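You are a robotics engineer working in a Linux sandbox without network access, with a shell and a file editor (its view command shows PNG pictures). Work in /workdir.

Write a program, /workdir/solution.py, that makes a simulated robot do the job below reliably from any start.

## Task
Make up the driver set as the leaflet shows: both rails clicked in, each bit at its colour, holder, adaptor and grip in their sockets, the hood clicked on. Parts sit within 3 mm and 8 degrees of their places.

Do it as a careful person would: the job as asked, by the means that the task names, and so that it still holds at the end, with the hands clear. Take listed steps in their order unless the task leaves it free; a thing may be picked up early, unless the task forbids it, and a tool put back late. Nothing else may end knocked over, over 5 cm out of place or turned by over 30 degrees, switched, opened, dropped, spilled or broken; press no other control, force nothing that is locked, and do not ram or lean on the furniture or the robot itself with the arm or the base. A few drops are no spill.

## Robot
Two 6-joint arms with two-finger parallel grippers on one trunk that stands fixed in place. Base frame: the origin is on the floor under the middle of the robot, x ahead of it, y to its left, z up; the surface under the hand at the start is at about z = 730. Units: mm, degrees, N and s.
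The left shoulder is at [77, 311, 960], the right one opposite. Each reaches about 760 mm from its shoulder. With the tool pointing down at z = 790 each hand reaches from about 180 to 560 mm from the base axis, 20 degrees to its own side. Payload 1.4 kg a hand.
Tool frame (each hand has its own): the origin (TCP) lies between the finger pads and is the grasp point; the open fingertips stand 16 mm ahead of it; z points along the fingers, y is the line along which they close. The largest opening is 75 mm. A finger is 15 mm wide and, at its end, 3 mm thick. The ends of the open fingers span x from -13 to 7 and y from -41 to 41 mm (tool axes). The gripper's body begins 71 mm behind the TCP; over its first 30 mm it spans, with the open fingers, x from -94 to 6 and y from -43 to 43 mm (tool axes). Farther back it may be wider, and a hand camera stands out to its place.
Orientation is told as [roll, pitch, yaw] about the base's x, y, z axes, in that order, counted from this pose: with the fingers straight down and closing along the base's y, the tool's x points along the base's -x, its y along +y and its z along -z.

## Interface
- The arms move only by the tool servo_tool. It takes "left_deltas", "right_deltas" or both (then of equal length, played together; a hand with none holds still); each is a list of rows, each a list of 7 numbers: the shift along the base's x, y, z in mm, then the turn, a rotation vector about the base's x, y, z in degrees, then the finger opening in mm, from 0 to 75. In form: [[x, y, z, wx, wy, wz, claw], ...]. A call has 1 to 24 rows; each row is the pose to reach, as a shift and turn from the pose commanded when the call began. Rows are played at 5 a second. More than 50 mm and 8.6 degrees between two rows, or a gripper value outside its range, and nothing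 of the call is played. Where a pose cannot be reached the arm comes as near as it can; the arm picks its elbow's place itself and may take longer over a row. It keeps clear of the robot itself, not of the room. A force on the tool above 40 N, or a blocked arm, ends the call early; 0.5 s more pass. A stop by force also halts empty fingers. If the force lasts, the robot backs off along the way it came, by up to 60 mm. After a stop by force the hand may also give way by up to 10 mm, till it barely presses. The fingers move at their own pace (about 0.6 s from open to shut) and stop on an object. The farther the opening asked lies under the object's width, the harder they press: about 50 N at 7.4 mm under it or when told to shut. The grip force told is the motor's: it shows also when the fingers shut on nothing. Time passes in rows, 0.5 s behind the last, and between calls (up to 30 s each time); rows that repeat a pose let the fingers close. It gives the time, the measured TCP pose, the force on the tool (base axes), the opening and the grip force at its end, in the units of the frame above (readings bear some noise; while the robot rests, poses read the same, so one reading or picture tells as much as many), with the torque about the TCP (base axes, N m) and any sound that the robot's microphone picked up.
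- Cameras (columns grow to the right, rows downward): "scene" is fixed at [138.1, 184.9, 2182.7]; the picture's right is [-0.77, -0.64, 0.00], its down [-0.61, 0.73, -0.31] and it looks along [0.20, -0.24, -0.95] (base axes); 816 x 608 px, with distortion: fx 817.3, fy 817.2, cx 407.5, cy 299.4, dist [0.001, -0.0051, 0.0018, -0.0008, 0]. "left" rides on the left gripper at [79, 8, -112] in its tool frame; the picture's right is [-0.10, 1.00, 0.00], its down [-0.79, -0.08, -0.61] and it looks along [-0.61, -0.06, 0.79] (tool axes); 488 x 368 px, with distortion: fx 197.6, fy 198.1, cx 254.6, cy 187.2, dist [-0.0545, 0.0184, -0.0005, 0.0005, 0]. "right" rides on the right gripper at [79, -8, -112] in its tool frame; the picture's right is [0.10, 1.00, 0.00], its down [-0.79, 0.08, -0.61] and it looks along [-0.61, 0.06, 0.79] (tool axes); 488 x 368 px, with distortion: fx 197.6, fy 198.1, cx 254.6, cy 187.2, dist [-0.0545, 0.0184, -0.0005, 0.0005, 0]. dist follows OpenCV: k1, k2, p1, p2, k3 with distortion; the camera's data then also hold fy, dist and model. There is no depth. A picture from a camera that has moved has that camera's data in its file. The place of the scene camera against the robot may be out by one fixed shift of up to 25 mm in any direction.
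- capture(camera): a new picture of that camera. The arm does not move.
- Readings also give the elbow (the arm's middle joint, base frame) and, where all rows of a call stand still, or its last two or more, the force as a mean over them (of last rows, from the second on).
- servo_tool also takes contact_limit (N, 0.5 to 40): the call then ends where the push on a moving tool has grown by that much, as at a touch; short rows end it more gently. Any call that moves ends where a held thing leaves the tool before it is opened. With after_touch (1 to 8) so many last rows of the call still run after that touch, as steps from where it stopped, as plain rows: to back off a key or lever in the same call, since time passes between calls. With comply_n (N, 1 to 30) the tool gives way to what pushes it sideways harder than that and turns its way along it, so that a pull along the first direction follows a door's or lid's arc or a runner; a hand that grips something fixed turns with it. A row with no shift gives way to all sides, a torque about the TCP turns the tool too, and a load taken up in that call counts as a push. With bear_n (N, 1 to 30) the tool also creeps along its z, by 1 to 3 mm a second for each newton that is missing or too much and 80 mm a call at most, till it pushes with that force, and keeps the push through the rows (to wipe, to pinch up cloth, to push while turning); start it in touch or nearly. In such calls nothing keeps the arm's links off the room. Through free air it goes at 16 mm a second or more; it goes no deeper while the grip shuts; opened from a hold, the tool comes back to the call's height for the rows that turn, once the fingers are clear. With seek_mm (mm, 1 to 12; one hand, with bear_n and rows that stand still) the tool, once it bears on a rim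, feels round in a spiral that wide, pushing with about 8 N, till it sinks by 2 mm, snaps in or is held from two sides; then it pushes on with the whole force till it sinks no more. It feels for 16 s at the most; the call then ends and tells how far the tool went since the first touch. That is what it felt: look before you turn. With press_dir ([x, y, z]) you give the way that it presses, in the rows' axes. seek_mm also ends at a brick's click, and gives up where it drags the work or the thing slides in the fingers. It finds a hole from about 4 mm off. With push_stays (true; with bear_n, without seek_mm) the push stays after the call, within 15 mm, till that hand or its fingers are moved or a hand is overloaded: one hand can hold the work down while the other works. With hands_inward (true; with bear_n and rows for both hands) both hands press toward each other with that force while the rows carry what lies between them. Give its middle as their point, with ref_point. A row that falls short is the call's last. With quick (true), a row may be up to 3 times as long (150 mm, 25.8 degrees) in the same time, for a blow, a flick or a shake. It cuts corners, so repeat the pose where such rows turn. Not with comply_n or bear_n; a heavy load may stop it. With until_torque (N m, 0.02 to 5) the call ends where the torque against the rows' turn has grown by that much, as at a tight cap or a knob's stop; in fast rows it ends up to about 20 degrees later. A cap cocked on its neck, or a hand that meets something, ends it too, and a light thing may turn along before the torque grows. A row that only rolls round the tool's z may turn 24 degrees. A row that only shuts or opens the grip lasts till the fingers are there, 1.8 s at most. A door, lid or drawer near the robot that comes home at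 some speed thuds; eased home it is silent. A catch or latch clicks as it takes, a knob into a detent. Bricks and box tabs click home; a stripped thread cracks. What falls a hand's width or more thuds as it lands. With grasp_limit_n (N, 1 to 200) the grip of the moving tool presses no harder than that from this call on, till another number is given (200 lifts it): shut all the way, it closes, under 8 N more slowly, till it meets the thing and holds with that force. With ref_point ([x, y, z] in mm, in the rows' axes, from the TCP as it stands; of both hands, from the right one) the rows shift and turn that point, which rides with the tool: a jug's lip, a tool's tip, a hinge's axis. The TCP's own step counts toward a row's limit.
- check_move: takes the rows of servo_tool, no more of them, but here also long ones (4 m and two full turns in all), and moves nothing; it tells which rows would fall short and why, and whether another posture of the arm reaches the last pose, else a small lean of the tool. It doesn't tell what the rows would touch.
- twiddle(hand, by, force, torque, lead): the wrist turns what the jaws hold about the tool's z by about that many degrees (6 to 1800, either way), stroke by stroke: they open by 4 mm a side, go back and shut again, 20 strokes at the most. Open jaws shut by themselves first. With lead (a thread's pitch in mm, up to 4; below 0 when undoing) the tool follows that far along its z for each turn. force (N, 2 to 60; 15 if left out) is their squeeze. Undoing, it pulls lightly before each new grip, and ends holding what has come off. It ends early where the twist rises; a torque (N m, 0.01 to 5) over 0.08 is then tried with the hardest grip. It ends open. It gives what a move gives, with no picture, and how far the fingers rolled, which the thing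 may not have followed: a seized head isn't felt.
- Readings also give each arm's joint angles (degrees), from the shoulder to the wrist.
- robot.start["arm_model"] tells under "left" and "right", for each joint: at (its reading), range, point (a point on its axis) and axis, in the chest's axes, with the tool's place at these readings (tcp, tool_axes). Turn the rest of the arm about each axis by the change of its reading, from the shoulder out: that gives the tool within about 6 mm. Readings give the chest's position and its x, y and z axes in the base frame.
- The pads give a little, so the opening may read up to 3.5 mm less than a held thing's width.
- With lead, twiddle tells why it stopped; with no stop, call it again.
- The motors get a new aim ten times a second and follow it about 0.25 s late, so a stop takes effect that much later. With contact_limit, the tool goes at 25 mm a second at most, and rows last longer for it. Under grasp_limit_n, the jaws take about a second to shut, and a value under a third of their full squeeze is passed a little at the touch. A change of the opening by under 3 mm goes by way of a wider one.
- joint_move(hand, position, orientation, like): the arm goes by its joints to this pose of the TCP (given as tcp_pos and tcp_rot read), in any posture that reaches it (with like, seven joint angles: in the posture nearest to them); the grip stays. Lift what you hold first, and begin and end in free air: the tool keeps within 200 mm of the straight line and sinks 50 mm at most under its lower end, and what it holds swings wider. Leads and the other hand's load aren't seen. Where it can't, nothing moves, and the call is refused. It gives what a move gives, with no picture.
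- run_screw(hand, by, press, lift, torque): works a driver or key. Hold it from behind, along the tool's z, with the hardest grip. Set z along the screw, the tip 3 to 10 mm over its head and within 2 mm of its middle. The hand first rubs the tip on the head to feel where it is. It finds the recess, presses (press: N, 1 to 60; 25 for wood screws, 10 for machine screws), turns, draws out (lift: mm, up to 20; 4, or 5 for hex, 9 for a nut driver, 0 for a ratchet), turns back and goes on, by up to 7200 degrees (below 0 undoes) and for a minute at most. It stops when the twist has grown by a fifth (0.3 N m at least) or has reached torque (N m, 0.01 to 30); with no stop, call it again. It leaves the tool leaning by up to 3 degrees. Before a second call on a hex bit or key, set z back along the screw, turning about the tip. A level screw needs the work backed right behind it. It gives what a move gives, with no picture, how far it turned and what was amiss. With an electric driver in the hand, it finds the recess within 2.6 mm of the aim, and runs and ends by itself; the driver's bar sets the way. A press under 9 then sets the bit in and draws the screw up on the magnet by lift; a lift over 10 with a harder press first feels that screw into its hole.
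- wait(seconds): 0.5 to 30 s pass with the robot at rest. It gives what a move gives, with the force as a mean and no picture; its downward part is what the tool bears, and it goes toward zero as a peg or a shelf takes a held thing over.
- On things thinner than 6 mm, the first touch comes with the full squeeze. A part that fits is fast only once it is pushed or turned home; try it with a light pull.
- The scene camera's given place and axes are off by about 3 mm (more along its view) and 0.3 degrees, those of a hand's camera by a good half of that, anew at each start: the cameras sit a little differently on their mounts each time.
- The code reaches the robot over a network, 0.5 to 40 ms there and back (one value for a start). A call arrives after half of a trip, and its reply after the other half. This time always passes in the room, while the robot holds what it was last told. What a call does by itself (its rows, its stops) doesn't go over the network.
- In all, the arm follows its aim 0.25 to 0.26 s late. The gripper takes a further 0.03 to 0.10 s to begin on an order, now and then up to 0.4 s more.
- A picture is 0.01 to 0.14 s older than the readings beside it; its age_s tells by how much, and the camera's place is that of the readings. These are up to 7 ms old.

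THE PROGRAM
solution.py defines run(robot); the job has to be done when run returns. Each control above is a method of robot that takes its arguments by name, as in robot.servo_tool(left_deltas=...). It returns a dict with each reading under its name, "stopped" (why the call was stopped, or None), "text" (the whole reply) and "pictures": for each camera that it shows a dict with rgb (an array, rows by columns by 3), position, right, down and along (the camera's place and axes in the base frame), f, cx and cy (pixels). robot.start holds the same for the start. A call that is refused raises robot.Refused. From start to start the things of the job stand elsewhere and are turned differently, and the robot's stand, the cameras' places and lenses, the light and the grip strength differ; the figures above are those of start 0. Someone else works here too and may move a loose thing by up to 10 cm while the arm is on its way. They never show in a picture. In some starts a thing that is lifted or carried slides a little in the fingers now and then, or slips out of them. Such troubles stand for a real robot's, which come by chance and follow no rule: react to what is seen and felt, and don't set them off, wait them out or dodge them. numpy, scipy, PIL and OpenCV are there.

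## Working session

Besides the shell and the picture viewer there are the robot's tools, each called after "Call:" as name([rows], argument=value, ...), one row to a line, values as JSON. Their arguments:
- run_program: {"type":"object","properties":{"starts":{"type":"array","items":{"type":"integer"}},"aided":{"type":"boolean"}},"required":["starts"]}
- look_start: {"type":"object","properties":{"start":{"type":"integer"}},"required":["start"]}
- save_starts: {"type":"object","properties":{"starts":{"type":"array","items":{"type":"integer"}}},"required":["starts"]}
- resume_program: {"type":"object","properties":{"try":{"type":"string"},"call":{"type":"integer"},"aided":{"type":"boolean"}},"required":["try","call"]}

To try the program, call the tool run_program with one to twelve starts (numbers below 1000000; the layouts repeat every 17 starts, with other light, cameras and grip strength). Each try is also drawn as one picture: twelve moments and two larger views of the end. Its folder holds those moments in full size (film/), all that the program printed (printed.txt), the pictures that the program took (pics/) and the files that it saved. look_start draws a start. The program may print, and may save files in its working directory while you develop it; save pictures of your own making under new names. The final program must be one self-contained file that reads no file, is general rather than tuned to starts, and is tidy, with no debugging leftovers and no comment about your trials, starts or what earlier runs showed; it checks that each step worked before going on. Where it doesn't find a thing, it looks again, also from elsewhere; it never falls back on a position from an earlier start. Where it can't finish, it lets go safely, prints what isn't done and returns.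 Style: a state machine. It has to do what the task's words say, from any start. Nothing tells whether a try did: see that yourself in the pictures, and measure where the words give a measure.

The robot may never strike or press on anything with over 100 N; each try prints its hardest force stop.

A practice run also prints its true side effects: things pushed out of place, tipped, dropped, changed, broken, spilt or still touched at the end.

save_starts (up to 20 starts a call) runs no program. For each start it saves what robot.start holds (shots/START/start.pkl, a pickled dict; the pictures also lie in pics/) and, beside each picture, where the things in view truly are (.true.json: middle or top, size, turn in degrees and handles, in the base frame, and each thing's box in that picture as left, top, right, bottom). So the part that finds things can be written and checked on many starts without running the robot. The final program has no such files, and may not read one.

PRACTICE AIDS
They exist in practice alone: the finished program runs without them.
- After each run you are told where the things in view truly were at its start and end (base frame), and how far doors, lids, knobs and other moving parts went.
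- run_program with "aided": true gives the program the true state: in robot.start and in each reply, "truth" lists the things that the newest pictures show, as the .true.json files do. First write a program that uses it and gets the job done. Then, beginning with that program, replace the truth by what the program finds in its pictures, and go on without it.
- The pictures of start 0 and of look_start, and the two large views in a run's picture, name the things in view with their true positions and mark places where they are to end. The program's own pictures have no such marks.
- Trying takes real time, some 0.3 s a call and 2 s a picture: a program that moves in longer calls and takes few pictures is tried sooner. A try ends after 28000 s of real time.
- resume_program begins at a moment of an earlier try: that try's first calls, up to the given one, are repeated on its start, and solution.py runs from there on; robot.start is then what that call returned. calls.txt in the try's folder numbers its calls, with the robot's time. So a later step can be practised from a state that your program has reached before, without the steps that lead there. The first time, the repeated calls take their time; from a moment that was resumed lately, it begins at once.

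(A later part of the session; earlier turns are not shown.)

```bash
cd /workdir; cat src/40_chain.py src/50_arm.py
```

```text
# ---------------------------------------------------------------------------------------------
# Kinematics
# ---------------------------------------------------------------------------------------------

JOINTS = [0, 1, 3, 4, 5, 6]                 # the readings that belong to real joints
LEAST_FOLD = np.radians(19.0)               # an arm that is stretched farther can't be steered


def wrapped(angle):
    return (angle + 180) % 360 - 180


class Chain:
    """Kinematics of one arm: a swivel, three parallel joints and two wrist joints whose axes meet."""

    def __init__(self, start, side):
        model = start["arm_model"][side]
        chest = pose(start["chest position"], Rotation.from_matrix(np.array(start["chest axes"]).T).as_matrix())
        self.zero = np.array(model["at"])[JOINTS]
        self.low, self.high = np.array(model["range"])[JOINTS].T
        self.points = carry(chest, np.array(model["point"])[JOINTS])
        self.axes = unit(np.array(model["axis"])[JOINTS] @ chest[:3, :3].T)
        self.crosses = np.array([np.cross(np.eye(3), axis) for axis in self.axes])
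        self.tool = chest @ pose(model["tcp"], Rotation.from_matrix(np.array(model["tool_axes"]).T).as_matrix())
        self.shoulder = self.points[0]

        self.plain = np.r_[self.zero[:4], 90.0, self.zero[5]]
        tool, axes, points = self.links(self.plain)
        wrist = points[5] + axes[5] * ((points[4] - points[5]) @ axes[5])
        self.wrist = carry(inverse(tool), wrist)
        self.outward = np.cross(axes[1], EZ)
        self.bones = np.diff((np.vstack([self.shoulder, points[1:4], wrist]) @ np.c_[self.outward, EZ]) @ [1, 1j])
        self.gimbal = Rotation.from_matrix(np.c_[axes[4], axes[1], np.cross(axes[4], axes[1])]).as_matrix()
        self.from_gimbal = tool[:3, :3].T @ self.gimbal
        self.senses = np.sign([axes[0, 2], axes[5] @ self.gimbal[:, 2]])

    def links(self, angles):
        """The tool's pose, and each joint's axis and a point on it."""
        bend = np.radians(np.asarray(angles, float) - self.zero)[..., None, None]
        steps = np.zeros(bend.shape[:-2] + (4, 4))
        steps[..., :3, :3] = (np.eye(3) + np.sin(bend) * self.crosses
                              + (1 - np.cos(bend)) * (self.crosses @ self.crosses))
        steps[..., :3, 3] = self.points - np.einsum("...jab,jb->...ja", steps[..., :3, :3], self.points)
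        steps[..., 3, 3] = 1
        for k in range(1, 6):
            steps[..., k, :, :] = steps[..., k - 1, :, :] @ steps[..., k, :, :]
        axes = np.einsum("...jab,jb->...ja", steps[..., :3, :3], self.axes)
        points = np.einsum("...jab,jb->...ja", steps[..., :3, :3], self.points) + steps[..., :3, 3]
        return steps[..., 5, :, :] @ self.tool, axes, points

    def forward(self, angles):
        return self.links(angles)[0]

    def rates(self, angles, point=None):
        """How a point of the tool moves (mm) and turns (degrees) for a degree of each joint."""
        tool, axes, points = self.links(angles)
        point = tool[:3, 3] if point is None else point
        return np.vstack([np.radians(np.cross(axes, point - points)).T, axes.T])

    def solve(self, frames):
        """Joint angles for tool poses, and the room that is left: mm of reach or twice the degrees to a limit."""
        frames = np.asarray(frames, float)
        flat = frames.reshape(-1, 4, 4)
        wrist = flat[:, :3, :3] @ self.wrist + flat[:, :3, 3] - self.shoulder
        swing = np.arctan2(wrist[:, 1], wrist[:, 0]) - np.radians(azimuth(self.outward))
        back = Rotation.from_rotvec(-swing[:, None] * EZ).as_matrix()
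        rest = self.gimbal.T @ back @ flat[:, :3, :3] @ self.from_gimbal
        pitch = np.arctan2(rest[:, 0, 2], rest[:, 2, 2])
        side, roll = -np.arcsin(np.clip(rest[:, 1, 2], -1, 1)), np.arctan2(rest[:, 1, 0], rest[:, 1, 1])
        stub, upper, fore, hand = self.bones
        span = np.hypot(wrist[:, 0], wrist[:, 1]) + 1j * wrist[:, 2] - stub - hand * np.exp(-1j * pitch)
        cosine = (abs(span) ** 2 - abs(upper) ** 2 - abs(fore) ** 2) / abs(2 * upper * fore)
        fold = np.arccos(np.clip(cosine, -1, np.cos(LEAST_FOLD)))
        lift = np.angle(span) - np.angle(abs(upper) + abs(fore) * np.exp(-1j * fold))
        first, second = np.angle(upper) - lift, np.angle(fore) - (lift - fold)
        bends = np.c_[swing * self.senses[0], first, second - first, pitch - second, side, roll * self.senses[1]]
        angles = wrapped(self.plain + np.degrees(bends))
        room = np.minimum(abs(abs(upper) + abs(fore) * np.exp(1j * LEAST_FOLD)) - abs(span),
                          2 * np.minimum(angles - self.low, self.high - angles).min(1))
        return angles.reshape(frames.shape[:-2] + (6,)), room.reshape(frames.shape[:-2])


# ---------------------------------------------------------------------------------------------
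# One arm. "tool" is the pose that the motors tell, "true" the pose that the pictures have shown.
# ---------------------------------------------------------------------------------------------

LAG = np.array([0.27, 1.42, 0.72, 0.68, 0.72, 0.68])        # how far friction holds each joint back
DROOP = np.array([0.0, 0.2, 0.05, 0.0, 0.0, 0.0])           # where in that band gravity leaves it
TRAIL = np.array([0.0, 0.0, 0.0, 0.5, 0.5, 0.5])            # by how many rows the wrist is later than the arm
STICTION = np.array([0.5, 0.6, 0.35, 0.2, 0.1, 0.1])        # what a tap needs beyond the lag to move a joint
TAP_GAIN = np.array([2.0, 1.5, 2.0, 2.5, 3.3, 3.3])         # and beyond that for each degree of the step
JERK = np.array([0.11, 0.15, 0.2, 0.08, 0.05, 0.05])        # how uncertain that step is
SPRING = np.array([70.0, 70.0, 70.0, 10.0, 10.0, 10.0])     # the joints' stiffness, N m per radian
WIDE_OPEN = 75.0
Pace = collections.namedtuple("Pace", "most gather shed")   # a row's length, and how fast that grows and shrinks
CROSSING, RISING, SINKING, CREEPING = Pace(1, 0.4, 0.16), Pace(0.6, 0.045, 0.3), Pace(0.6, 0.2, 0.035), Pace(0.07, 0, 0)


class Setback(Exception):
    """A step did not go as planned."""


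class Sag:
    """Learns from pictures how far the hand truly is from its readings, posture by posture."""

    STEADY = np.array([0.8, 1.0, 1.2, 2.0, 1.8, 1.8]) ** 2
    CHANGING = np.array([0.25, 0.5, 0.6, 0.9, 0.7, 0.5]) ** 2
    SLACK = np.array([0.15, 0.1, 0.1, 0.2, 0.1, 0.1]) ** 2
    SHIFT = np.diag([12.0, 12.0, 4.0, 0.0, 0.0, 0.0]) ** 2
    FRAME = np.diag([3.0, 3.0, 3.0, 0.3, 0.3, 0.3]) ** 2
    SPAN = np.array([45.0, 35.0, 45.0, 45.0, 40.0, 70.0])

    def __init__(self, chain):
        self.chain = chain
        self.travel = 0.0
        self.looks = []
        self.shift = np.zeros(3)            # the part of the error that no posture changes

    def site(self, angles, travel):
        return angles[None], self.chain.rates(angles)[None], np.array([travel])

    def likeness(self, these, those):
        (qa, ja, ta), (qb, jb, tb) = these, those
        near = np.exp(-0.5 * np.sum(((qa[:, None] - qb) / self.SPAN) ** 2, axis=2))[..., None]
        recent = np.exp(-np.abs(ta[:, None] - tb) / 4.0)[..., None]
        joints = self.STEADY + near * self.CHANGING + recent * self.SLACK
        blocks = np.einsum("aij,abj,bkj->aibk", ja, joints, jb)
        blocks += (0.5 + 0.5 * near[:, None]) * self.FRAME[None, :, None, :] + self.SHIFT[None, :, None, :]
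        return blocks.reshape(6 * len(qa), 6 * len(qb))

    def learn(self, angles, error, spread):
        if len(self.looks) >= 45:
            older = self.sites[0][:-3] / self.SPAN
            gaps = np.linalg.norm(older[:, None] - older, axis=2) + 99 * np.tri(len(older))
            del self.looks[gaps.min(1).argmin()]
        self.looks.append((self.site(angles, self.travel), error, spread))
        sites, errors, spreads = zip(*self.looks)
        self.sites = [np.concatenate(column) for column in zip(*sites)]
        self.inverse = np.linalg.inv(self.likeness(self.sites, self.sites) + block_diag(*spreads))
        self.weights = self.inverse @ np.concatenate(errors)
        self.shift = ((self.SHIFT + 0.75 * self.FRAME) @ self.weights.reshape(-1, 6).sum(0))[:3]

    def expect(self, angles, travel=0.0):
        """The likely error at these angles, reached after that much more travel, and its covariance."""
        here = self.site(angles, self.travel + travel)
        own = self.likeness(here, here)
        if not self.looks:
            return np.zeros(6), own
        shared = self.likeness(here, self.sites)
        return shared @ self.weights, own - shared @ self.inverse @ shared.T


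class Arm:
    def __init__(self, robot, side):
        self.robot, self.side = robot, side
        self.chain = Chain(robot.start, side)
        self.sag = Sag(self.chain)
        self.angles, self.heard = self.chain.zero, ""
        self.take(robot.start)
        self.command, self.claw = self.angles, min(self.opening, WIDE_OPEN)
        self.bias, self.stickier = np.zeros(6), np.zeros((3, 6))
        self.mount = inverse(self.tool) @ camera_pose(robot.start["pictures"][side])
        self.calibrated, self.adrift, self.parked, self.load = False, False, False, None

    def take(self, reply):
        rot = Rotation.from_euler("xyz", reply[self.side + "_tcp_rot"], degrees=True).as_matrix()
        self.note(pose(reply[self.side + "_tcp_pos"], rot @ TOOL_DOWN),
                  np.array(reply[self.side + "_joint angles"])[JOINTS])
        self.opening = reply[self.side + "_opening"]
        self.heard += str(reply.get("heard", ""))
        self.force = np.array(reply[self.side + "_contact_force"])  #D

    def note(self, tool, rough):
        """Sharpens the rounded joint angles with the tool's pose."""
        rates = self.chain.rates(rough)
        angles = rough + np.linalg.solve(rates.T @ rates + np.eye(6),
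                                         rates.T @ step_between(self.chain.forward(rough), tool))
        self.sag.travel += np.abs(angles - self.angles).max()
        self.angles, self.tool = angles, self.chain.forward(angles)
        self.true = nudged(self.tool, self.sag.expect(angles)[0])

    def solve(self, frames):
        """Rough joint angles for true poses, and the room that they leave."""
        return self.chain.solve(shifted(frames, -self.sag.shift))

    def angles_for(self, frame):
        """The joint readings at which the hand truly has this pose."""
        angles = self.solve(frame)[0]
        for _ in range(3):
            error = self.sag.expect(angles, np.abs(angles - self.angles).max())[0]
            angles = self.chain.solve(nudged(frame, -error))[0]
        return angles

    def send(self, commands, claws=None):
        """Plays joint commands, with more rows put between any two that lie too far apart."""
        claws = np.broadcast_to(self.claw if claws is None else claws, len(commands)).clip(0, WIDE_OPEN)
        rows = [(self.command, self.claw)]
        for command, claw in zip(np.clip(commands, self.chain.low + 0.3, self.chain.high - 0.3), claws):
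            step = step_between(*self.chain.forward(np.array([rows[-1][0], command])))
            count = int(max(length(step[:3]) / 46, length(step[3:]) / 8.0)) + 1
            rows += [(between, float(claw)) for between in np.linspace(rows[-1][0], command, count + 1)[1:]]
        for first in range(1, len(rows), 24):
            some, aim = rows[first:first + 24], self.chain.forward(self.command)
            deltas = [step_between(aim, self.chain.forward(command)).tolist() + [claw] for command, claw in some]
            reply = self.robot.servo_tool(**{self.side + "_deltas": deltas})
            self.take(reply)
            self.command, self.claw = some[-1]
            if reply["stopped"]:
                self.command, self.bias, self.adrift = self.angles, np.zeros(6), True
                raise Setback(reply["stopped"])

    def rows_along(self, path, pace):
        """Commands for a path of joint angles: paced, and set ahead of each joint by its friction."""
        path = np.array([self.angles] + list(path))
        frames = self.chain.forward(path)
        steps = np.array([step_between(a, b) for a, b in zip(frames, frames[1:])])
        cost = np.hypot(np.linalg.norm(steps[:, :3], axis=1) / 42, np.linalg.norm(steps[:, 3:], axis=1) / 7.5)
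        along, marks = np.r_[0, np.cumsum(cost + 1e-6)], [0]
        while marks[-1] < along[-1]:
            count = np.arange(np.count_nonzero(marks) + 1)
            marks = np.cumsum(np.minimum(pace.most, 0.07 + np.minimum(pace.gather * count, pace.shed * count[::-1])))
        marks = marks * along[-1] / marks[-1]
        wanted = np.array([np.interp(marks, along, column) for column in path.T]).T
        lead, rows = np.clip(self.command - self.bias - self.angles + DROOP, -LAG, LAG), []
        for before, angles, after in zip(np.vstack([path[0], wanted]), wanted, np.vstack([wanted[1:], wanted[-1]])):
            lead = np.clip(lead + 8 * (angles - before), -LAG, LAG)
            rows.append(angles + lead - DROOP + TRAIL * (after - angles))
        return rows

    def line(self, start, goal):
        """Joint angles along the straight line between two postures."""
        first, last = self.chain.forward(np.array([start, goal]))
        step = step_between(first, last)
        shares = np.linspace(0, 1, int(length(step[:3]) / 10 + length(step[3:]) / 3) + 2)
        return list(self.chain.solve([nudged(first, step * share) for share in shares])[0][1:])

    def move(self, frames, pace, claw=None):
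        """Takes the hand along straight lines through these true poses."""
        path = [self.angles]
        for frame in frames:
            path += self.line(path[-1], self.angles_for(frame))
        rows = self.rows_along(path[1:], pace)
        self.bias, self.parked = np.zeros(6), False
        self.send(rows + [rows[-1], 0.3 * rows[-1] + 0.7 * (path[-1] - DROOP)], claw)
        if length(step_between(self.tool, self.chain.forward(path[-1]))[:3]) > 18:
            self.adrift = True
            raise Setback("the hand fell short")

    def tap(self, step):
        """Turns joints by small steps: a short jolt frees each, and for a longer step a pull follows it."""
        way, size, start = np.sign(step).astype(int), np.abs(step), self.angles
        lag = LAG + self.stickier[way, range(6)]
        rest = np.where(way, start + step - DROOP, self.command)
        jolt = np.where(way, start - DROOP + way * (lag + STICTION + TAP_GAIN * np.minimum(size, 0.35)), rest)
        pull = rest + way * lag * (size > 0.45)
        self.send([jolt] + [pull, pull] * int(size.max() > 0.45) + [rest])
        short = np.clip(size - way * (self.angles - start), -0.3, 0.3)
        self.stickier[way, range(6)] = np.clip(lag - LAG + short, -0.6, 0.9)

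    def trim(self, point, wish, weights, near):
        """Makes a small step (shift of a point on the tool, turn) by those joints that can make it most exactly.
        Tells how much of it is left."""
        rates, start = weights @ self.chain.rates(self.angles, point - self.sag.shift), self.angles
        for _ in range(8):
            left, best = weights @ wish - rates @ (self.angles - start), (np.inf, None)
            for chosen in itertools.product((0.0, 1.0), repeat=6):
                some = rates * chosen
                step = np.linalg.solve(some.T @ some + 0.02 * np.eye(6), some.T @ left)
                cost = np.sum((some @ step - left) ** 2) + np.sum((some * JERK) ** 2)
                best = min(best, (cost, step * (np.abs(step) > 0.03)), key=lambda pair: pair[0])
            if left @ left - best[0] < near ** 2:
                break
            self.tap(best[1])
        log("  trimmed", weights @ wish - rates @ (self.angles - start))  #D
        return length(weights @ wish - rates @ (self.angles - start))

    def swing(self, point):
        """How a point of the tool moves for a degree of the shoulder alone."""
        return self.chain.rates(self.angles, point - self.sag.shift)[:3, 1]

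    def dip(self, point, depth):
        """Lowers a point by the shoulder alone, so that it keeps to its arc however the joints stick."""
        rows = self.rows_along([self.angles - np.eye(6)[1] * depth / self.swing(point)[2]], CREEPING)
        self.send(rows + rows[-1:] * 2)

    def press(self, point, step, force, claw=None):
        """Moves a point of the tool by a step (shift, turn about it) while it pushes down with this force."""
        goal = nudged(pose(point), np.asarray(step, float)) @ pose(-point) @ self.true
        target = self.angles + self.solve(goal)[0] - self.solve(self.true)[0]
        rates = np.degrees(self.chain.rates(self.angles, point - self.sag.shift)[2]) / 1000
        bias = np.degrees(-force * rates / SPRING)
        rows = self.rows_along(self.line(self.angles, target), CREEPING)
        rows += [rows[-1]] * 2
        shares = np.minimum(np.arange(1, len(rows) + 1) / (len(rows) - 1), 1)[:, None]
        rows, self.bias = rows + self.bias + shares * (bias - self.bias), bias
        self.send(rows, None if claw is None else np.interp(range(len(rows)), (0, len(rows) - 2), (self.claw, claw)))

    def relax(self):
        self.bias = np.zeros(6)
        self.send([self.angles])

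    def set_claw(self, claw):
        self.send([self.command], claw)

    def reset_aim(self, frame):
        """Goes to a pose in free air by a call that makes the commanded pose known again."""
        command = np.clip(self.angles_for(frame), self.chain.low + 2, self.chain.high - 2) - DROOP
        aim = self.chain.forward(command)
        rot = Rotation.from_matrix(aim[:3, :3] @ TOOL_DOWN).as_euler("xyz", degrees=True)
        self.take(self.robot.joint_move(hand=self.side, position=aim[:3, 3].tolist(), orientation=rot.tolist(),
                                        like=np.insert(command, 2, 0).tolist()))
        self.command, self.bias, self.adrift = command, np.zeros(6), False

    def picture(self):
        """A view from the hand's camera, at the pose that is expected and with the play that this has."""
        reply = self.robot.capture(camera=self.side)
        picture = reply["pictures"][self.side]
        self.heard += str(reply.get("heard", ""))
        view = View(picture, self.true, self.mount)
        view.play = np.linalg.inv(2 * self.sag.expect(self.angles)[1] + np.diag([0.5, 0.5, 0.5, 0.2, 0.2, 0.2]) ** 2)
        return view

    def learn(self, view):
        """Takes in what the picture itself, without the expectation, tells of the hand's pose."""
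        weight = np.linalg.inv(view.spread)
        spread = np.linalg.inv(weight - view.play + stiffness([30, 30, 30, 10, 10, 10]))
        error = step_between(self.tool, self.true) + spread @ weight @ step_between(self.true, view.frame)
        self.sag.learn(self.angles, error, spread + np.diag([0.05, 0.05, 0.05, 0.02, 0.02, 0.02]) ** 2)
        self.true = view.frame
```

```bash
cd /workdir; cat src/60_bench.py src/70_plan.py
```

```text
# ---------------------------------------------------------------------------------------------
# The bench: what is known of the things on the table, kept up to date by looking.
# ---------------------------------------------------------------------------------------------

BOARD_TOP = 740.0
CASE_PLAY = np.array([0.15, 0.15, 0.01, 0.01, 0.01, 0.06])      # how far each may have moved since the last look
SEAT_PLAY = np.array([0.3, 0.3, 0.1, 0.1, 0.1, 0.3])
ASKEW_PLAY = np.array([1.0, 1.0, 1.0, 2.0, 2.0, 2.0])


def held_play(arm, down, across, swing):
    """Weights for the pose of a held part, which can slide between the pads and swing about them."""
    fall = -upward(arm.true) @ arm.true[:3, :3]
    lever = np.radians(np.cross(EY, arm.load.anchor[:3, 3] - 8 * EZ))
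    ways = np.array([np.r_[fall, 0, 0, 0] * down, np.r_[np.cross(EY, fall), 0, 0, 0] * across, np.r_[lever, EY] * swing])
    return np.linalg.inv(ways.T @ ways + np.diag([0.05, 0.25, 0.05, 0.25, 0.05, 0.25]) ** 2)


class Bench:
    def __init__(self):
        self.parts = set_of_parts()
        self.board, self.case = Body(board_shape(), None), Body(case_shape(), None, CASE_PLAY)
        self.leaflet = Body(leaflet_shape(), None, used=False)
        self.view = self.ground = self.sought = None

    def locate(self, view):
        """Finds the board, with the case on it, and the leaflet behind it in a view from afar."""
        outline = Body(Shape(self.board.shape.pieces + self.case.shape.pieces[:9]), pose((500, -50, BOARD_TOP)))
        places = lattice(range(380, 620, 6), range(-260, 200, 6), [BOARD_TOP])
        sweep(view, [outline], outline, level_poses(places, range(-4, 5, 2)), 3.0)
        outline.play = np.array([5, 5, 5, 0.1, 0.1, 1])
        search(view, [outline], outline)
        outline.play = np.array([15, 15, 15, 0.3, 0.3, 1])
        fit([view], [outline], (4.0, 2.0, 1.5))
        log("board", outline.frame[:3, 3], outline.match)  #D
        if outline.match < 0.3:
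            return False
        level = level_poses([(*outline.frame[:2, 3], BOARD_TOP)], [azimuth(outline.frame[:, 0])])[0]
        view.frame = level @ inverse(outline.frame) @ view.frame
        self.board.frame = self.case.frame = level

        both = [Body(outline.shape, level, used=False), Body(self.leaflet.shape, level @ pose((230, 0, -BOARD_THICK)))]
        places = lattice(range(190, 300, 4), range(-150, 150, 4), [-BOARD_THICK])
        sweep(view, both, both[1], level @ level_poses(places, range(-10, 11, 2)), 2.0)
        both[1].play = np.array([5, 5, 0.1, 0.1, 3, 2])
        fit([view], both, (4.0, 2.0, 1.5))
        self.leaflet.frame = both[1].frame
        self.ground = Relief(self.board, [self.board, self.case, self.leaflet])
        log("leaflet", step_between(level, self.leaflet.frame), both[1].match)  #D
        return True

    @property
    def top(self):
        return self.board.frame[2, 3]

    def on_board(self, x, y, z=0.0):
        return carry(self.board.frame, (x, y, z))

    def lying(self):
        """The parts whose places are known and that no hand holds."""
        return [part for part in self.parts if part.found and not part.on_hand]

    def relief(self, without=None):
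        """All that a hand could run into. A part that went missing may still be where it was."""
        parts = [part for part in self.parts if part.frame is not None and not part.on_hand and part is not without]
        return Relief(self.board, [self.board, self.case, self.leaflet] + parts)

    def seat_of(self, part):
        """Where a part's foot belongs. A bit's seat goes with its rail."""
        seat = self.case.frame @ part.seat
        if part.rail is not None and part.rail.seated:
            seat = part.rail.frame @ inverse(self.nearest_seat(part.rail, part.rail.frame)) @ seat
        return seat

    def nearest_seat(self, part, frame):
        """The part's seat, turned so that it is most like this pose."""
        seats = self.seat_of(part) @ part.seats()
        return seats[(seats[:, :3, 0] @ frame[:3, 0]).argmax()]

    def bodies(self, arm):
        """The bodies that this hand's camera can meet, each with its play, and the poses that some are tied to."""
        ties = {}
        for part in self.lying():
            part.used = not part.seated or isinstance(part, Block)
            if not part.seated:
                part.play = ASKEW_PLAY if part.askew else part.resting_play(part.frame, 1.0, 2.0)
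            elif part.used:
                part.play, ties[part] = SEAT_PLAY, self.nearest_seat(part, part.frame)
            else:
                part.play, part.frame = None, self.seat_of(part)
        held = [] if arm.load is None else [arm.load]
        for part in held:
            part.used, part.play, ties[part] = True, held_play(arm, 0.15, 0.08, 0.1), part.anchor
        opening = max([arm.opening] + [part.breadth(part.frame) for part in held])
        fingers = Body(finger_shape(opening), np.eye(4), on_hand=True, used=False)
        return [self.board, self.case, self.leaflet, fingers] + self.lying() + held, ties

    def calibrate(self, arm):
        """Finds out from the fingers, open and half shut, how the camera sits on the hand."""
        frame, play = np.eye(4), np.array([1.8, 1.5, 1.8, 0.2, 0.2, 0.2])
        for claw in (20, WIDE_OPEN):
            arm.set_claw(claw)
            view, fingers = arm.picture(), Body(finger_shape(arm.opening), frame, play, on_hand=True)
            view.play = None
            fit([view], [fingers, self.board.backdrop(), self.case.backdrop(), self.leaflet], (4.0, 2.0, 1.5))
            frame, play = fingers.frame, np.linalg.inv(fingers.spread)
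        arm.mount, arm.calibrated = inverse(frame) @ arm.mount, True
        log("calib", arm.side, step_between(np.eye(4), frame), fingers.match)  #D

    def look(self, arm, survey=True):
        """Takes a picture and learns from it where the hand is and, in a survey, what has changed."""
        view = self.view = arm.picture()
        bodies, ties = self.bodies(arm)
        placed = self.place(view, bodies, ties)
        shot(arm, view, bodies, placed)  #D
        if placed:
            arm.learn(view)
        elif self.sought in self.lying() and not self.sought.seated:
            self.sought.play = self.sought.resting_play(self.sought.frame, 3.0, 3.0)
            fit([view.fixed()], [body.backdrop() for body in bodies if body is not self.sought] + [self.sought])
        if isinstance(arm.load, Peg) or (survey and arm.load is not None):
            self.follow_slide(view, bodies, arm, 0.1 if survey else 0.2)
        if survey and placed:
            self.take_stock(view, arm)
            for part in self.lying():
                if isinstance(part, Rail) and not part.seated:
                    self.read_faces(view, self.bodies(arm)[0], part)
        return placed

    def place(self, view, bodies, ties):
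        """Fits the view, searching ever more widely, till the board and the case are seen where they should be."""
        before, play = {item: item.frame for item in [view] + bodies}, view.play
        unsure = np.trace(np.linalg.inv(play)[:3, :3]) > 12
        for attempt, wider in enumerate((1, 1, 2, 2, 3)):
            if attempt or unsure:
                view.play = play / wider ** 2
                search(view, bodies, view, (6.0, 4.0, 2.5, 1.5) if attempt else (4.0, 2.5, 1.5), attempt)
            view.play = play
            fit([view], bodies, (4.0, 2.0, 1.5), {**before, **ties})
            seen = self.board.seen + self.case.seen
            view.match = (self.board.seen * self.board.match + self.case.seen * self.case.match) / max(seen, 1e-6)
            view.attempt, view.seen = attempt, seen  #D
            if view.match > 0.46 and seen > 8:
                return True
            for item, frame in before.items():
                item.frame = frame
        return False

    @staticmethod
    def follow_slide(view, bodies, arm, margin):
        """Finds a held part anew if it has slid between the pads: straight down, or a long one also along them
        and swinging. The new pose has to fit better by the margin."""
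        part, up = arm.load, upward(arm.true) @ arm.true[:3, :3]
        small, down, any_way = ((2, 2, 2), 0), ((6, 0.1, 0.1), 0), ((8, 0.2 + part.span / 100, 7), 0.05)
        for spreads, more in (down,) if isinstance(part, Peg) else (small, down, any_way):
            trial = Body(part.shape, part.anchor, held_play(arm, *spreads), on_hand=True)
            scene = [body.backdrop() for body in bodies if body is not part] + [trial]
            if spreads[0] < 3:
                fit([view.fixed()], scene, (4.0,), {trial: part.anchor})
            elif part.match < 0.7:
                search(view, scene, trial, (2.5, 1.5))
            fit([view.fixed()], scene, (2.5, 1.5), {trial: part.anchor})
            rise = up @ (carry(trial.frame, part.middle) - carry(part.anchor, part.middle))
            can_be = rise < (2.5 if isinstance(part, Peg) else 6) and carry(trial.frame, part.shape.cloud)[:, 2].min() < TIP - 2
            if (can_be and trial.match > max(part.match + margin + more, 0.45)
                    and trial.seen * trial.match > part.seen * part.match + 1.5):
                log("slid", part.name, step_between(part.anchor, trial.frame), part.match, trial.match, part.seen, trial.seen)  #D
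                part.frame = part.anchor = trial.frame
                part.seen, part.match = trial.seen, trial.match
            if part.match > 0.75:
                break

    def take_stock(self, view, arm):
        """Looks for the parts that are missing, and anew for those that do not fit where they were."""
        near = [part for part in self.lying() if not part.seated and part.seen > 12
                and length(part.centre - view.camera[:3, 3]) < SIGHT - 30]
        doubted = [part for part in near if part.match < 0.3
                   or (isinstance(part, Block) and part.seen > 60 and (part.match < 0.6 or part is self.sought))]
        missing = doubted + [part for part in self.parts if not part.found]
        for part in doubted:
            log("doubt", part.name, part.seen, part.match)  #D
            part.found = False
        if not missing:
            return
        finder = Finder(view.fixed(), self.bodies(arm)[0], self.ground)
        for part, trial in finder.assign(missing, self.sought):
            moved = np.inf if part.frame is None else length(carry(trial.frame, part.middle) - part.centre)
            if part in doubted and moved > 10 and trial.match < part.match + 0.1:
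                continue
            stayed = moved < 5 and trial.frame[2, 2] * part.frame[2, 2] > 0.9
            if stayed and isinstance(part, Peg):
                trial.frame = pose(trial.frame[:3, 3], part.frame[:3, :3])
            if moved > 30 and isinstance(part, Rail):
                part.clues = []
            part.keyed = trial.in_hole or (stayed and part.keyed)
            part.frame, part.askew, part.rivals, part.found = trial.frame, trial.askew, trial.rivals, True
            part.match = trial.match
            log("found", part.name, carry(inverse(self.board.frame), part.centre), part.frame[2, :3], trial.colour, trial.match, trial.askew, part.keyed)  #D
        for part in doubted:
            if not part.found and part.match > 0.3:
                part.found = all(length(other.centre - part.centre) > 30 for other in self.lying()
                                 if other.name == part.name)

    @staticmethod
    def read_faces(view, bodies, rail):
        """Notes which of the rail's faces that are in plain sight have holes, and which have none."""
        others = [body for body in bodies if body is not rail]
        for frame in rail.doubles(rail.frame) if rail.match > 0.5 else []:
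            rows = carry(inverse(view.camera) @ frame, rail.ROW + lattice(range(-8, 9, 2), (-2, 0, 2), [0])[:, None])
            pixels, row = view.pixels(rows), rows[len(rows) // 2]
            facing = -unit(row.mean(0)) @ view.camera[:3, :3].T @ frame[:3, 2]
            if facing > 0.4 and length(row.mean(0)) < SIGHT + 50 and view.inside(pixels).all() and (
                    view.cast(others, view.pixels(row))[1] > row[:, 2] - 3).all():
                steps = np.diff(np.log(view.read(pixels).mean(2) + 10)) * (1, -1, 1, -1, 1, -1)
                contrast = np.abs(np.median(steps, axis=1)).max()
                rail.clues.append((frame[:3, 2], 3 if contrast > 0.35 else -1))
                if rail.votes([frame])[0] < 4: log("face", frame[:3, 2], facing, contrast)  #D
        rail.turn_right()

    def check_seats(self, arm, parts):
        """What the last view tells of each of these seated parts that it shows: how plainly its colours are there,
        and by what step it is off its seat."""
        view, bodies, told = self.view.fixed(), self.bodies(arm)[0], {}
        gain = colour_gain(view, bodies)
        for part in parts:
            others = [body.backdrop() for body in bodies if body is not part]
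            trial = Body(part.shape, part.frame, np.array([1, 1, 3, 2, 2, 2]))
            fit([view], others + [trial], (4.0, 2.0, 1.5))
            if trial.seen > 12:
                told[part] = np.r_[presence(view, others, trial, gain), carry(trial.frame, part.middle) - part.centre]
                log("check", part.name, told[part], trial.seen, trial.match)  #D
        return told


# ---------------------------------------------------------------------------------------------
# Planning: which hand takes a part how, and where it is put down if it has to be taken anew.
# ---------------------------------------------------------------------------------------------

PICK_GAP, LEAVE_GAP = 6.5, 3.5              # how far each finger stands off a part
DETOUR, DEAD_END = 6.0, 200.0               # the cost of putting a part down, and of not getting on from there
NEAREST_FLOOR = 290.0                       # nothing is put down nearer to the robot than this

Way = collections.namedtuple("Way", "cost arm grasp release rest")     # rest is None if it ends in the seat


class Planner:
    """Plans for one part among the things as they stand now."""

    def __init__(self, bench, arms, part):
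        self.bench, self.arms, self.part = bench, arms, part
        self.relief = bench.relief(without=part)

    def costs(self, arm, frames, grasps, gap):
        """How awkward it is to hold the part at each frame (rows) by each grasp (columns)."""
        tools = frames[:, None] @ grasps.tools
        out = np.full(tools.shape[:2], np.inf)
        rows, columns = np.nonzero(tools[..., 2, 2] < -0.35)
        tools = tools[rows, columns]
        room = arm.solve(tools)[1] if len(tools) else np.zeros(0)
        rows, columns, tools, room = (values[room > 0] for values in (rows, columns, tools, room))
        lean = np.degrees(np.arctan2(-tools[:, 2, 0], -tools[:, 2, 2]))
        cost = 5 * (1 - room / 42).clip(0) ** 2 + 8 * (1 - room / 13).clip(0) ** 2 + ((lean - 18) / 28) ** 2
        for some in np.array_split(np.arange(len(tools)), len(tools) // 3000 + 1):
            points = hand_at(opened(tools[some], gap), np.minimum(grasps.widths[columns[some]] + 2 * gap, WIDE_OPEN))
            free = ~self.relief.touches(points, HAND_GRADES).any(1)
            some, near = some[free], self.relief.touches(points[free], HAND_GRADES + 1).sum(1)
            out[rows[some], columns[some]] = cost[some] + 0.5 * np.sqrt(near)
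        return out

    def seat_costs(self, arm, grasps):
        """The seats (rows) by each grasp. A foot whose turn is not known needs room to be twisted."""
        seats = self.bench.seat_of(self.part) @ self.part.seats()
        out = np.full((len(seats), len(grasps.rows)), np.inf)
        if grasps.final.any():
            out[:, grasps.final] = self.costs(arm, seats, grasps.only(grasps.final), LEAVE_GAP)
        if self.part.lead_in and not self.part.keyed:
            out = 0.6 * out + 0.4 * np.maximum(np.roll(out, 1, 0), np.roll(out, -1, 0))
        return out

    def floors(self, rest):
        """Level poses on open ground at which the part has room to rest like this."""
        outline = carry(rest, self.part.shape.cloud)[:, :2]
        low, high = outline.min(0) - 8, outline.max(0) + 8
        spots = lattice(range(-170, 171, 34), range(-340, 341, 40), [0])
        spots[spots[:, 0] < BOARD_X[0], 2] = -BOARD_THICK
        frames = self.bench.board.frame @ level_poses(spots, range(0, 360, 30))
        patch = lattice(*(np.linspace(a, b, int((b - a) / 5) + 2) for a, b in zip(low, high)), [0])
        rise = self.relief.under(carry_each(frames, patch)) - frames[:, 2:3, 3]
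        frames = frames[(np.abs(rise) < 1).all(1) & (frames[:, 0, 3] > NEAREST_FLOOR)]
        central = self.bench.on_board(0, 0) * (0.8, 0.5, 1)
        return frames[np.argsort(np.linalg.norm(frames[:, :3, 3] - central, axis=1), kind="stable")[:420]]

    def detours(self, firsts, stages, regrasps):
        """Poses to let the part go at, how it rests then, and for each arm's grasps the cost of all that follows."""
        floors = [self.floors(rest) for rest, _ in stages]
        rests, releases = (np.concatenate([floor @ stage[k] for floor, stage in zip(floors, stages)]) for k in (0, 1))
        releases = shifted(releases, EZ)
        extra = DETOUR + 4 * np.abs(rests - releases)[:, :3, :3].max((1, 2))
        plain = self.part.grasps.only(self.part.grasps.plain)
        takes = {arm: self.costs(arm, rests, plain, PICK_GAP) + plain.costs for arm in self.arms}
        puts = {arm: self.costs(arm, releases, plain, LEAVE_GAP) for arm in self.arms if regrasps > 1}
        ahead = {arm: self.seat_costs(arm, plain).min(0) for arm in self.arms}
        for _ in range(regrasps):
            left = extra + np.min([(takes[arm] + ahead[arm]).min(1, initial=DEAD_END) for arm in self.arms], axis=0)
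            ahead = {arm: np.minimum(ahead[arm], (puts[arm] + left[:, None]).min(0)) for arm in puts}
        return releases, rests, {arm: self.costs(arm, releases, grasps, LEAVE_GAP) + left[:, None]
                                 for arm, grasps in firsts.items()}

    def best_way(self, firsts, spent, stages):
        """The cheapest way into the seat that begins with one of these grasps."""
        best, level = None, [stage for stage in stages if stage[0][2, 2] > 0.9] or stages
        for regrasps, good_enough in ((0, DETOUR + 5), (1, 2 * DETOUR + 14), (3, 0)):
            if regrasps:
                releases, rests, tables = self.detours(firsts, level if regrasps == 1 else stages, regrasps)
            else:
                releases = self.bench.seat_of(self.part) @ self.part.seats()
                rests, tables = [None] * len(releases), {arm: self.seat_costs(arm, firsts[arm]) for arm in firsts}
            for arm, table in tables.items():
                total = table + spent[arm]
                if total.min(initial=np.inf) < (best.cost if best else np.inf):
                    row, column = np.unravel_index(total.argmin(), total.shape)
                    best = Way(total.min(), arm, column, releases[row], rests[row])
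            if best and best.cost < good_enough:
                break
        return best

    def pick(self):
        """The arm and the grasp with which to take the part from where it rests, if there are any."""
        grasps, choices, firsts, spent = self.part.grasps, {}, {}, {}
        for arm in self.arms:
            cost = self.costs(arm, self.part.frame[None], grasps, PICK_GAP)[0] + grasps.costs + arm.parked * 0.7
            for side, tool in self.part.misses:
                cost += 3 * (side == arm.side) * (np.abs(grasps.tools - tool)[:, :3, :3].max((1, 2)) < 0.25)
            chosen = np.isfinite(cost) & (np.argsort(np.argsort(cost)) < 200)
            if chosen.any():
                choices[arm], spent[arm] = grasps.only(chosen).rows, cost[chosen]
                firsts[arm] = Grasps(self.part.held_by(row[0], row[3]) for row in choices[arm])
        way = self.best_way(firsts, spent, self.part.stages()) if firsts else None
        self.way = way  #D
        return way and (way.arm, choices[way.arm][way.grasp])

    def delivery(self, arm, final):
        """Where to take the part that this arm holds. If all else fails, it is laid down as it hangs."""
        part, hanging = self.part, pose(axes=(arm.true @ self.part.frame)[:3, :3])
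        firsts = {arm: Grasps([(inverse(part.frame), part.breadth(part.frame), 0.0, final, False)])}
        hand = hand_at(hanging @ firsts[arm].tools, [arm.opening + 2 * LEAVE_GAP])[0] - 4 * EZ
        hanging[2, 3] = -np.vstack([hand, carry(hanging, part.shape.cloud)])[:, 2].min()
        return (self.best_way(firsts, {arm: 0.0}, part.stages())
                or self.best_way(firsts, {arm: 0.0}, [(hanging, hanging)]))

    def twists(self, arm):
        """Steps by which the held part can be twisted in its hole: first the way with more room, then back."""
        frame, angles = arm.true @ self.part.frame, np.arange(8, 57, 8)
        grasp = Grasps([(inverse(self.part.frame), self.part.width, 0.0, True, False)])
        rooms = []
        for sense in (1, -1):
            frames = frame @ level_poses([(0, 0, 0)], sense * angles)
            rooms.append((int(np.cumprod(np.isfinite(self.costs(arm, frames, grasp, 0.0)[:, 0])).sum()), sense))
        (less, _), (more, sense) = sorted(rooms)
        return [8 * sense] * more + [-8 * sense] * (more + min(less, 7 - more))
```

```bash
cd /workdir; cat src/80_hands.py; sed -n 1,200p src/90_job.py
```

```text
# ---------------------------------------------------------------------------------------------
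# Moves over the bench. One hand works at a time; the other waits at its own side.
# ---------------------------------------------------------------------------------------------

LEVEL = 80.0                                # over the board: higher than any part stands
FLOOR_PUSH = 4.0                            # keeps a fingertip on the floor
RUN_IN = 18.0                               # the last stretch to a grasp, which runs between the pads


class Hands:
    def __init__(self, robot, bench):
        self.bench = bench
        self.arms = [Arm(robot, "left"), Arm(robot, "right")]

    def lack(self, arm, tools):
        """How much higher the hand would have to be at each pose to pass over everything with its load."""
        points = hand_at(tools, [WIDE_OPEN if arm.load is None else arm.opening])
        if arm.load is not None:
            points = np.concatenate([points, carry_each(tools @ arm.load.frame, arm.load.shape.cloud)], axis=1)
        ground = self.bench.ground
        floor = np.maximum(ground.grades[(3, *ground.cells(points))], self.bench.top + LEVEL)
        return (floor - points[..., 2]).max(1).clip(0)

    def way_out(self, arm, tool):
        """The poses by which a hand leaves this one for free air, if it isn't there yet."""
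        if self.lack(arm, tool[None])[0] < 8:
            return [tool]
        clear = shifted(tool, RUN_IN * (upward(tool) if arm.load is None else EZ))
        return [clear, shifted(clear, EZ * self.lack(arm, clear[None])[0])]

    def rise(self, arm):
        way = self.way_out(arm, arm.true)
        if len(way) > 1:
            arm.move(way, RISING)

    def descend(self, arm, tool):
        clear, over = (self.way_out(arm, tool) * 2)[:2]
        arm.move([shifted(clear, EZ * max(over[2, 3] - clear[2, 3] - 14, 0)), clear, tool], SINKING)

    def travel(self, arm, tool, claw=None):
        """Takes a hand through free air to above this pose."""
        for other in self.arms:
            if other is not arm:
                self.park(other)
        self.cross(arm, self.way_out(arm, tool)[-1], claw)

    def cross(self, arm, goal, claw):
        self.rise(arm)
        first, last = arm.solve(np.array([arm.true, goal]))[0]
        between = np.linspace(first, last, int(np.abs(last - first).max() / 10) + 3)
        frames = shifted(arm.chain.forward(between), arm.sag.shift)
        lack = self.lack(arm, frames)
        lack = np.maximum(lack[1:-1], 0.6 * np.maximum(lack[2:], lack[:-2]))
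        arm.move(list(shifted(frames[1:-1], np.outer(lack, EZ))) + [goal], CROSSING, claw)

    def park(self, arm):
        if not arm.parked:
            heading = np.copysign(30, arm.chain.shoulder[1])
            place = arm.chain.shoulder * (1, 1, 0) + turn(EZ * heading) @ (270, 0, self.bench.top + 210)
            self.cross(arm, pose(place, tool_axes(heading, 0)), None if arm.load else WIDE_OPEN)
            arm.parked = True

    def look_at(self, point, height=105.0, roll=0.0):
        """Looks at a point with the hand that does so best, from as steep as can be. Tells which it was."""
        options = []
        for arm, lean, beyond in itertools.product(self.arms, (12, 22, 32, 42), (25, -15, -60, -110)):
            heading = azimuth(point - arm.chain.shoulder)
            axes = tool_axes(heading, lean, roll)
            tool = pose(point + axes[:, 2] * height / axes[2, 2] + turn(EZ * heading) @ EX * beyond, axes)
            cost = lean - 0.4 * beyond + 6 * arm.parked + length(point - arm.chain.shoulder) / 15
            options.append((cost + 20 * max(25 - arm.solve(self.way_out(arm, tool)[-1])[1], 0), arm, tool))
        _, arm, tool = min(options, key=lambda option: option[0])
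        self.travel(arm, tool, WIDE_OPEN)
        if not arm.calibrated:
            self.bench.calibrate(arm)
        return arm if self.bench.look(arm) else None

    @staticmethod
    def feel_floor(arm, slide):
        """Lowers the hand till a fingertip bears on the floor, and slides it along there."""
        for _ in range(4):
            height = arm.true[2, 3]
            arm.press(arm.true[:3, 3], (0, 0, -2.5, 0, 0, 0), FLOOR_PUSH)
            log("  floor", arm.true[2, 3] - height, arm.force)  #D
            if arm.true[2, 3] > height - 1.5:
                break
        if length(slide) > 1:
            arm.press(arm.true[:3, 3], np.r_[slide, 0, 0, 0, 0], FLOOR_PUSH)

    def align(self, arm, goal, point, weights, near, looks):
        """Looks and trims till a point of the tool is where the goal has it. Tells how far off it may still be."""
        for _ in range(looks):
            self.bench.look(arm, survey=False)
            tip, wish = carry(arm.true, point), step_between(arm.true, goal())
            wish[:3] = carry(goal(), point) - tip
            log("  align", wish, length(weights @ wish))  #D
            left = arm.trim(tip, wish, weights, near)
            if length(weights @ wish) < 5 * near:
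                break
        return left


# ---------------------------------------------------------------------------------------------
# The job, as a state machine: each state is a method that returns the next state.
# ---------------------------------------------------------------------------------------------

State = enum.Enum("State", "LOCATE CHOOSE SURVEY FIND EXAMINE APPROACH GRASP CARRY LINE_UP SLIP_IN CLICK_IN "
                           "BACK_OFF SET_DOWN LET_GO RECOVER INSPECT FINISH DONE")

SURVEY = [(10, 230), (140, 80), (140, -100), (-20, -140), (110, -290), (-60, -320)]     # points on the board
TOUR = [(x, y) for x in (-140, 10, 160) for y in range(-420, 421, 140)]
GRASP_WEIGHTS = np.diag([0.7, 0.7, 0.7, 0.25, 0.25, 0.15])                  # how much each kind of error matters
HOVER = 3.0                                                                 # over a rim, while lining up
PROBES = [(0.3, 0), (1.6, 0), (-1.1, 0), (0.3, 0), (0.3, 1.2), (0.3, -1.2), (3, 0), (-2.6, 0)]     # along the pads, across
MOST_TRIES, MOST_STATES = 16, 450
GRACE = 20                                  # states for putting a part down and getting clear, when giving up
PRESENT, SEATED = 0.2, 2.8                  # how plainly a part has to show in its seat, and how near to it


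class Job:
    def __init__(self, robot):
        self.robot, self.bench = robot, Bench()
        self.hands = Hands(robot, self.bench)
        self.parts, self.hood = self.bench.parts, self.bench.parts[-1]
        self.part = self.arm = self.grasp_row = self.way = None
        self.final = self.inspected = self.in_seat = False
        self.probe = self.states = 0
        self.sights = collections.deque()   # what is still to be looked at: point, height, roll

    def run(self):
        state, grace = State.LOCATE, GRACE
        while state is not State.DONE and grace > 0:
            self.states += 1
            grace -= self.giving_up
            log(state.name, self.part and self.part.name, self.arm and self.arm.side)  #D
            try:
                state = getattr(self, state.name.lower())()
            except (Setback, self.robot.Refused) as trouble:
                log("SETBACK", trouble)  #D
                state = State.RECOVER
            if halt(): break  #D
        undone = [part.name for part in self.parts if not part.seated]
        print("Not in place: " + ", ".join(undone) if undone else "The set is made up.")

    @property
    def giving_up(self):
        return self.states > MOST_STATES or any(part.tries > MOST_TRIES and not part.seated for part in self.parts)

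    def planner(self):
        return Planner(self.bench, self.hands.arms, self.part)

    def locate(self):
        """Finds the board from afar, by whichever camera shows it."""
        for camera in ("scene", "left", "right") * 2:
            if self.bench.locate(View(self.robot.capture(camera=camera)["pictures"][camera])):
                self.sights.extend((self.bench.on_board(x, y), 105, 0) for x, y in SURVEY)
                return State.CHOOSE
        return State.DONE

    def choose(self):
        """Takes up the next part in the leaflet's order, once it is known where everything is."""
        waiting = [part for part in self.parts if not part.seated]
        if not waiting or self.giving_up:
            return State.FINISH
        if self.sights:
            return State.SURVEY
        lost = [part for part in waiting if not part.found and not part.searches]
        self.part = self.bench.sought = (lost + waiting)[0]
        if not self.part.found:
            return State.FIND
        if isinstance(self.part, Rail) and self.part.unread:
            return State.EXAMINE
        return State.INSPECT if self.part is self.hood and not self.inspected else State.APPROACH

    def survey(self):
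        """Looks at the next stretch of the bench from near by."""
        self.hands.look_at(*self.sights.popleft())
        if self.part is not None and self.part.found:
            self.sights.clear()
            self.part.searches = 0
        return State.CHOOSE

    def find(self):
        """Plans a search for the part: where it was last, around there, and then all over the table."""
        part, bench = self.part, self.bench
        last = part.lost_at if part.frame is None else part.centre
        points = [bench.on_board(x, y) for x, y in SURVEY + TOUR]
        if last is not None:
            last = np.r_[last[:2], bench.top]
            points = [last + turn(EZ * 90 * k) @ (55, 55, 0) * (k > 0) for k in range(5)] + sorted(
                points[len(SURVEY):], key=lambda point: length(point - last))
        height, roll = ((100, 15), (125, -30), (95, 45))[part.searches % 3]
        self.sights.extend((point, height, roll) for point in points)
        part.tries, part.searches = part.tries + 1 + 4 * (part.searches > 0), part.searches + 1
        return State.SURVEY

    def examine(self):
        """Looks at a rail whose holes have not shown from several sides, to tell which way up it lies."""
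        rail = self.part
        for roll in (0, 45, -45):
            if rail.found and rail.unread:
                self.hands.look_at(rail.centre, 90, roll)
        return State.APPROACH if rail.found else State.CHOOSE

    def approach(self):
        """Brings a hand over the part and makes sure that it is still there and can be taken as planned."""
        part = self.part
        part.tries += 1
        choice = self.planner().pick()
        if choice is None:
            part.found = False
            return State.CHOOSE
        self.arm, self.grasp_row = choice
        tool, width, _, self.final, _ = self.grasp_row
        planned = part.frame
        log("  pick", self.arm.side, describe(part.frame @ tool), self.final, self.arm.solve(part.frame @ tool)[1])  #D
        self.hands.travel(self.arm, opened(planned @ tool, PICK_GAP), width + 2 * PICK_GAP)
        self.bench.look(self.arm)
        if not part.found or length(step_between(planned, part.frame)) > 14:
            return State.CHOOSE
        lifted = shifted(part.frame, EZ)[None]
        free = np.isfinite(self.planner().costs(self.arm, lifted, Grasps([self.grasp_row]), PICK_GAP)).all()
        return State.GRASP if free else State.CHOOSE

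    def grasp(self):
        """Shuts the jaws on the part and lifts it."""
        arm, part, (tool, width, *_) = self.arm, self.part, self.grasp_row
        part.misses.append((arm.side, tool))

        def goal():
            return opened(part.frame @ tool, PICK_GAP)

        self.hands.descend(arm, goal())
        if self.hands.align(arm, goal, np.zeros(3), GRASP_WEIGHTS, 0.5, 3) > 3:
            raise Setback("the hand did not get to the part")
        points, closing = hand_at(goal()[None], [arm.claw])[0], step_between(goal(), part.frame @ tool)
        on_floor = (points[:, 2] - self.bench.ground.under(points)).min() < 1.5
        if on_floor:
            self.hands.feel_floor(arm, -0.6 * closing[:2])
        if length(closing) > 2:
            arm.press(arm.true[:3, 3], closing, FLOOR_PUSH * on_floor, width)
        arm.set_claw(0)
        if on_floor:
            off, along = arm.true[:3, 3] - (part.frame @ tool)[:3, 3], unit(np.cross(arm.true[:3, 1], EZ))
            part.frame = shifted(part.frame, off - along * (along @ off))
        self.check_kind()
        part.frame = part.anchor = part.squared(inverse(arm.true) @ part.frame)
        part.set_held(True)
        part.askew, arm.load, self.probe = False, part, 0
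        log("  shut", arm.opening, part.frame[:3, 3])  #D
        self.check_load()
        self.hands.rise(arm)
        self.check_load()
        self.bench.look(arm)
        part.misses.pop()
        return State.CARRY

    def check_kind(self):
        """Tells from the width between the jaws whether they have the part, and which way round."""
        arm, part = self.arm, self.part
        if isinstance(part, Rail):
            part.turn_right(lambda frame: abs(part.breadth(inverse(arm.true) @ frame) - arm.opening - 1) < 1)
        elif part.lead_in and arm.opening > part.width - 0.95 and not part.refuted_at(part.centre):
            part.refuted.append(part.centre)
            for peg in self.bench.lying():
                peg.found = peg.seated or not peg.lead_in or (peg.keyed and peg is not part)
            raise Setback("the jaws have something wider")

    def check_load(self):
        arm, part = self.arm, self.arm.load
        if arm.opening < part.breadth(part.frame) - 6:
            part.lost_at, part.frame, arm.load = arm.true[:3, 3], None, None
            part.found = part.keyed = False
            part.set_held(False)
            raise Setback("the jaws are empty")

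    def carry(self):
        """Takes the part over its seat, or over a place where it can be taken anew."""
        arm, part = self.arm, self.part
        self.way = self.planner().delivery(arm, self.final and not self.giving_up)
        if self.way is None:
            raise Setback("there is no room for the part")
        planned = part.frame
        log("  way", self.way.cost, "seat" if self.way.rest is None else carry(inverse(self.bench.board.frame), self.way.rest[:3, 3]), describe(self.way.release @ inverse(planned)), arm.solve(self.way.release @ inverse(planned))[1])  #D
        self.hands.travel(arm, self.way.release @ inverse(planned))
        self.check_load()
        placed = self.bench.look(arm)
        if length(step_between(planned, part.frame)) > 3.5:
            return State.CARRY
        if self.way.rest is not None:
            return State.SET_DOWN
        if not placed:
            raise Setback("the picture does not show the case")
        self.hands.descend(arm, self.over_rim(HOVER + 1))
        return State.LINE_UP

    def seat(self):
        """Where the held part is aimed: at its seat, or a little beside it once it has missed."""
        along, across = PROBES[self.probe]
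        heading = turn(EZ * azimuth(self.arm.true[:, 1]))
```

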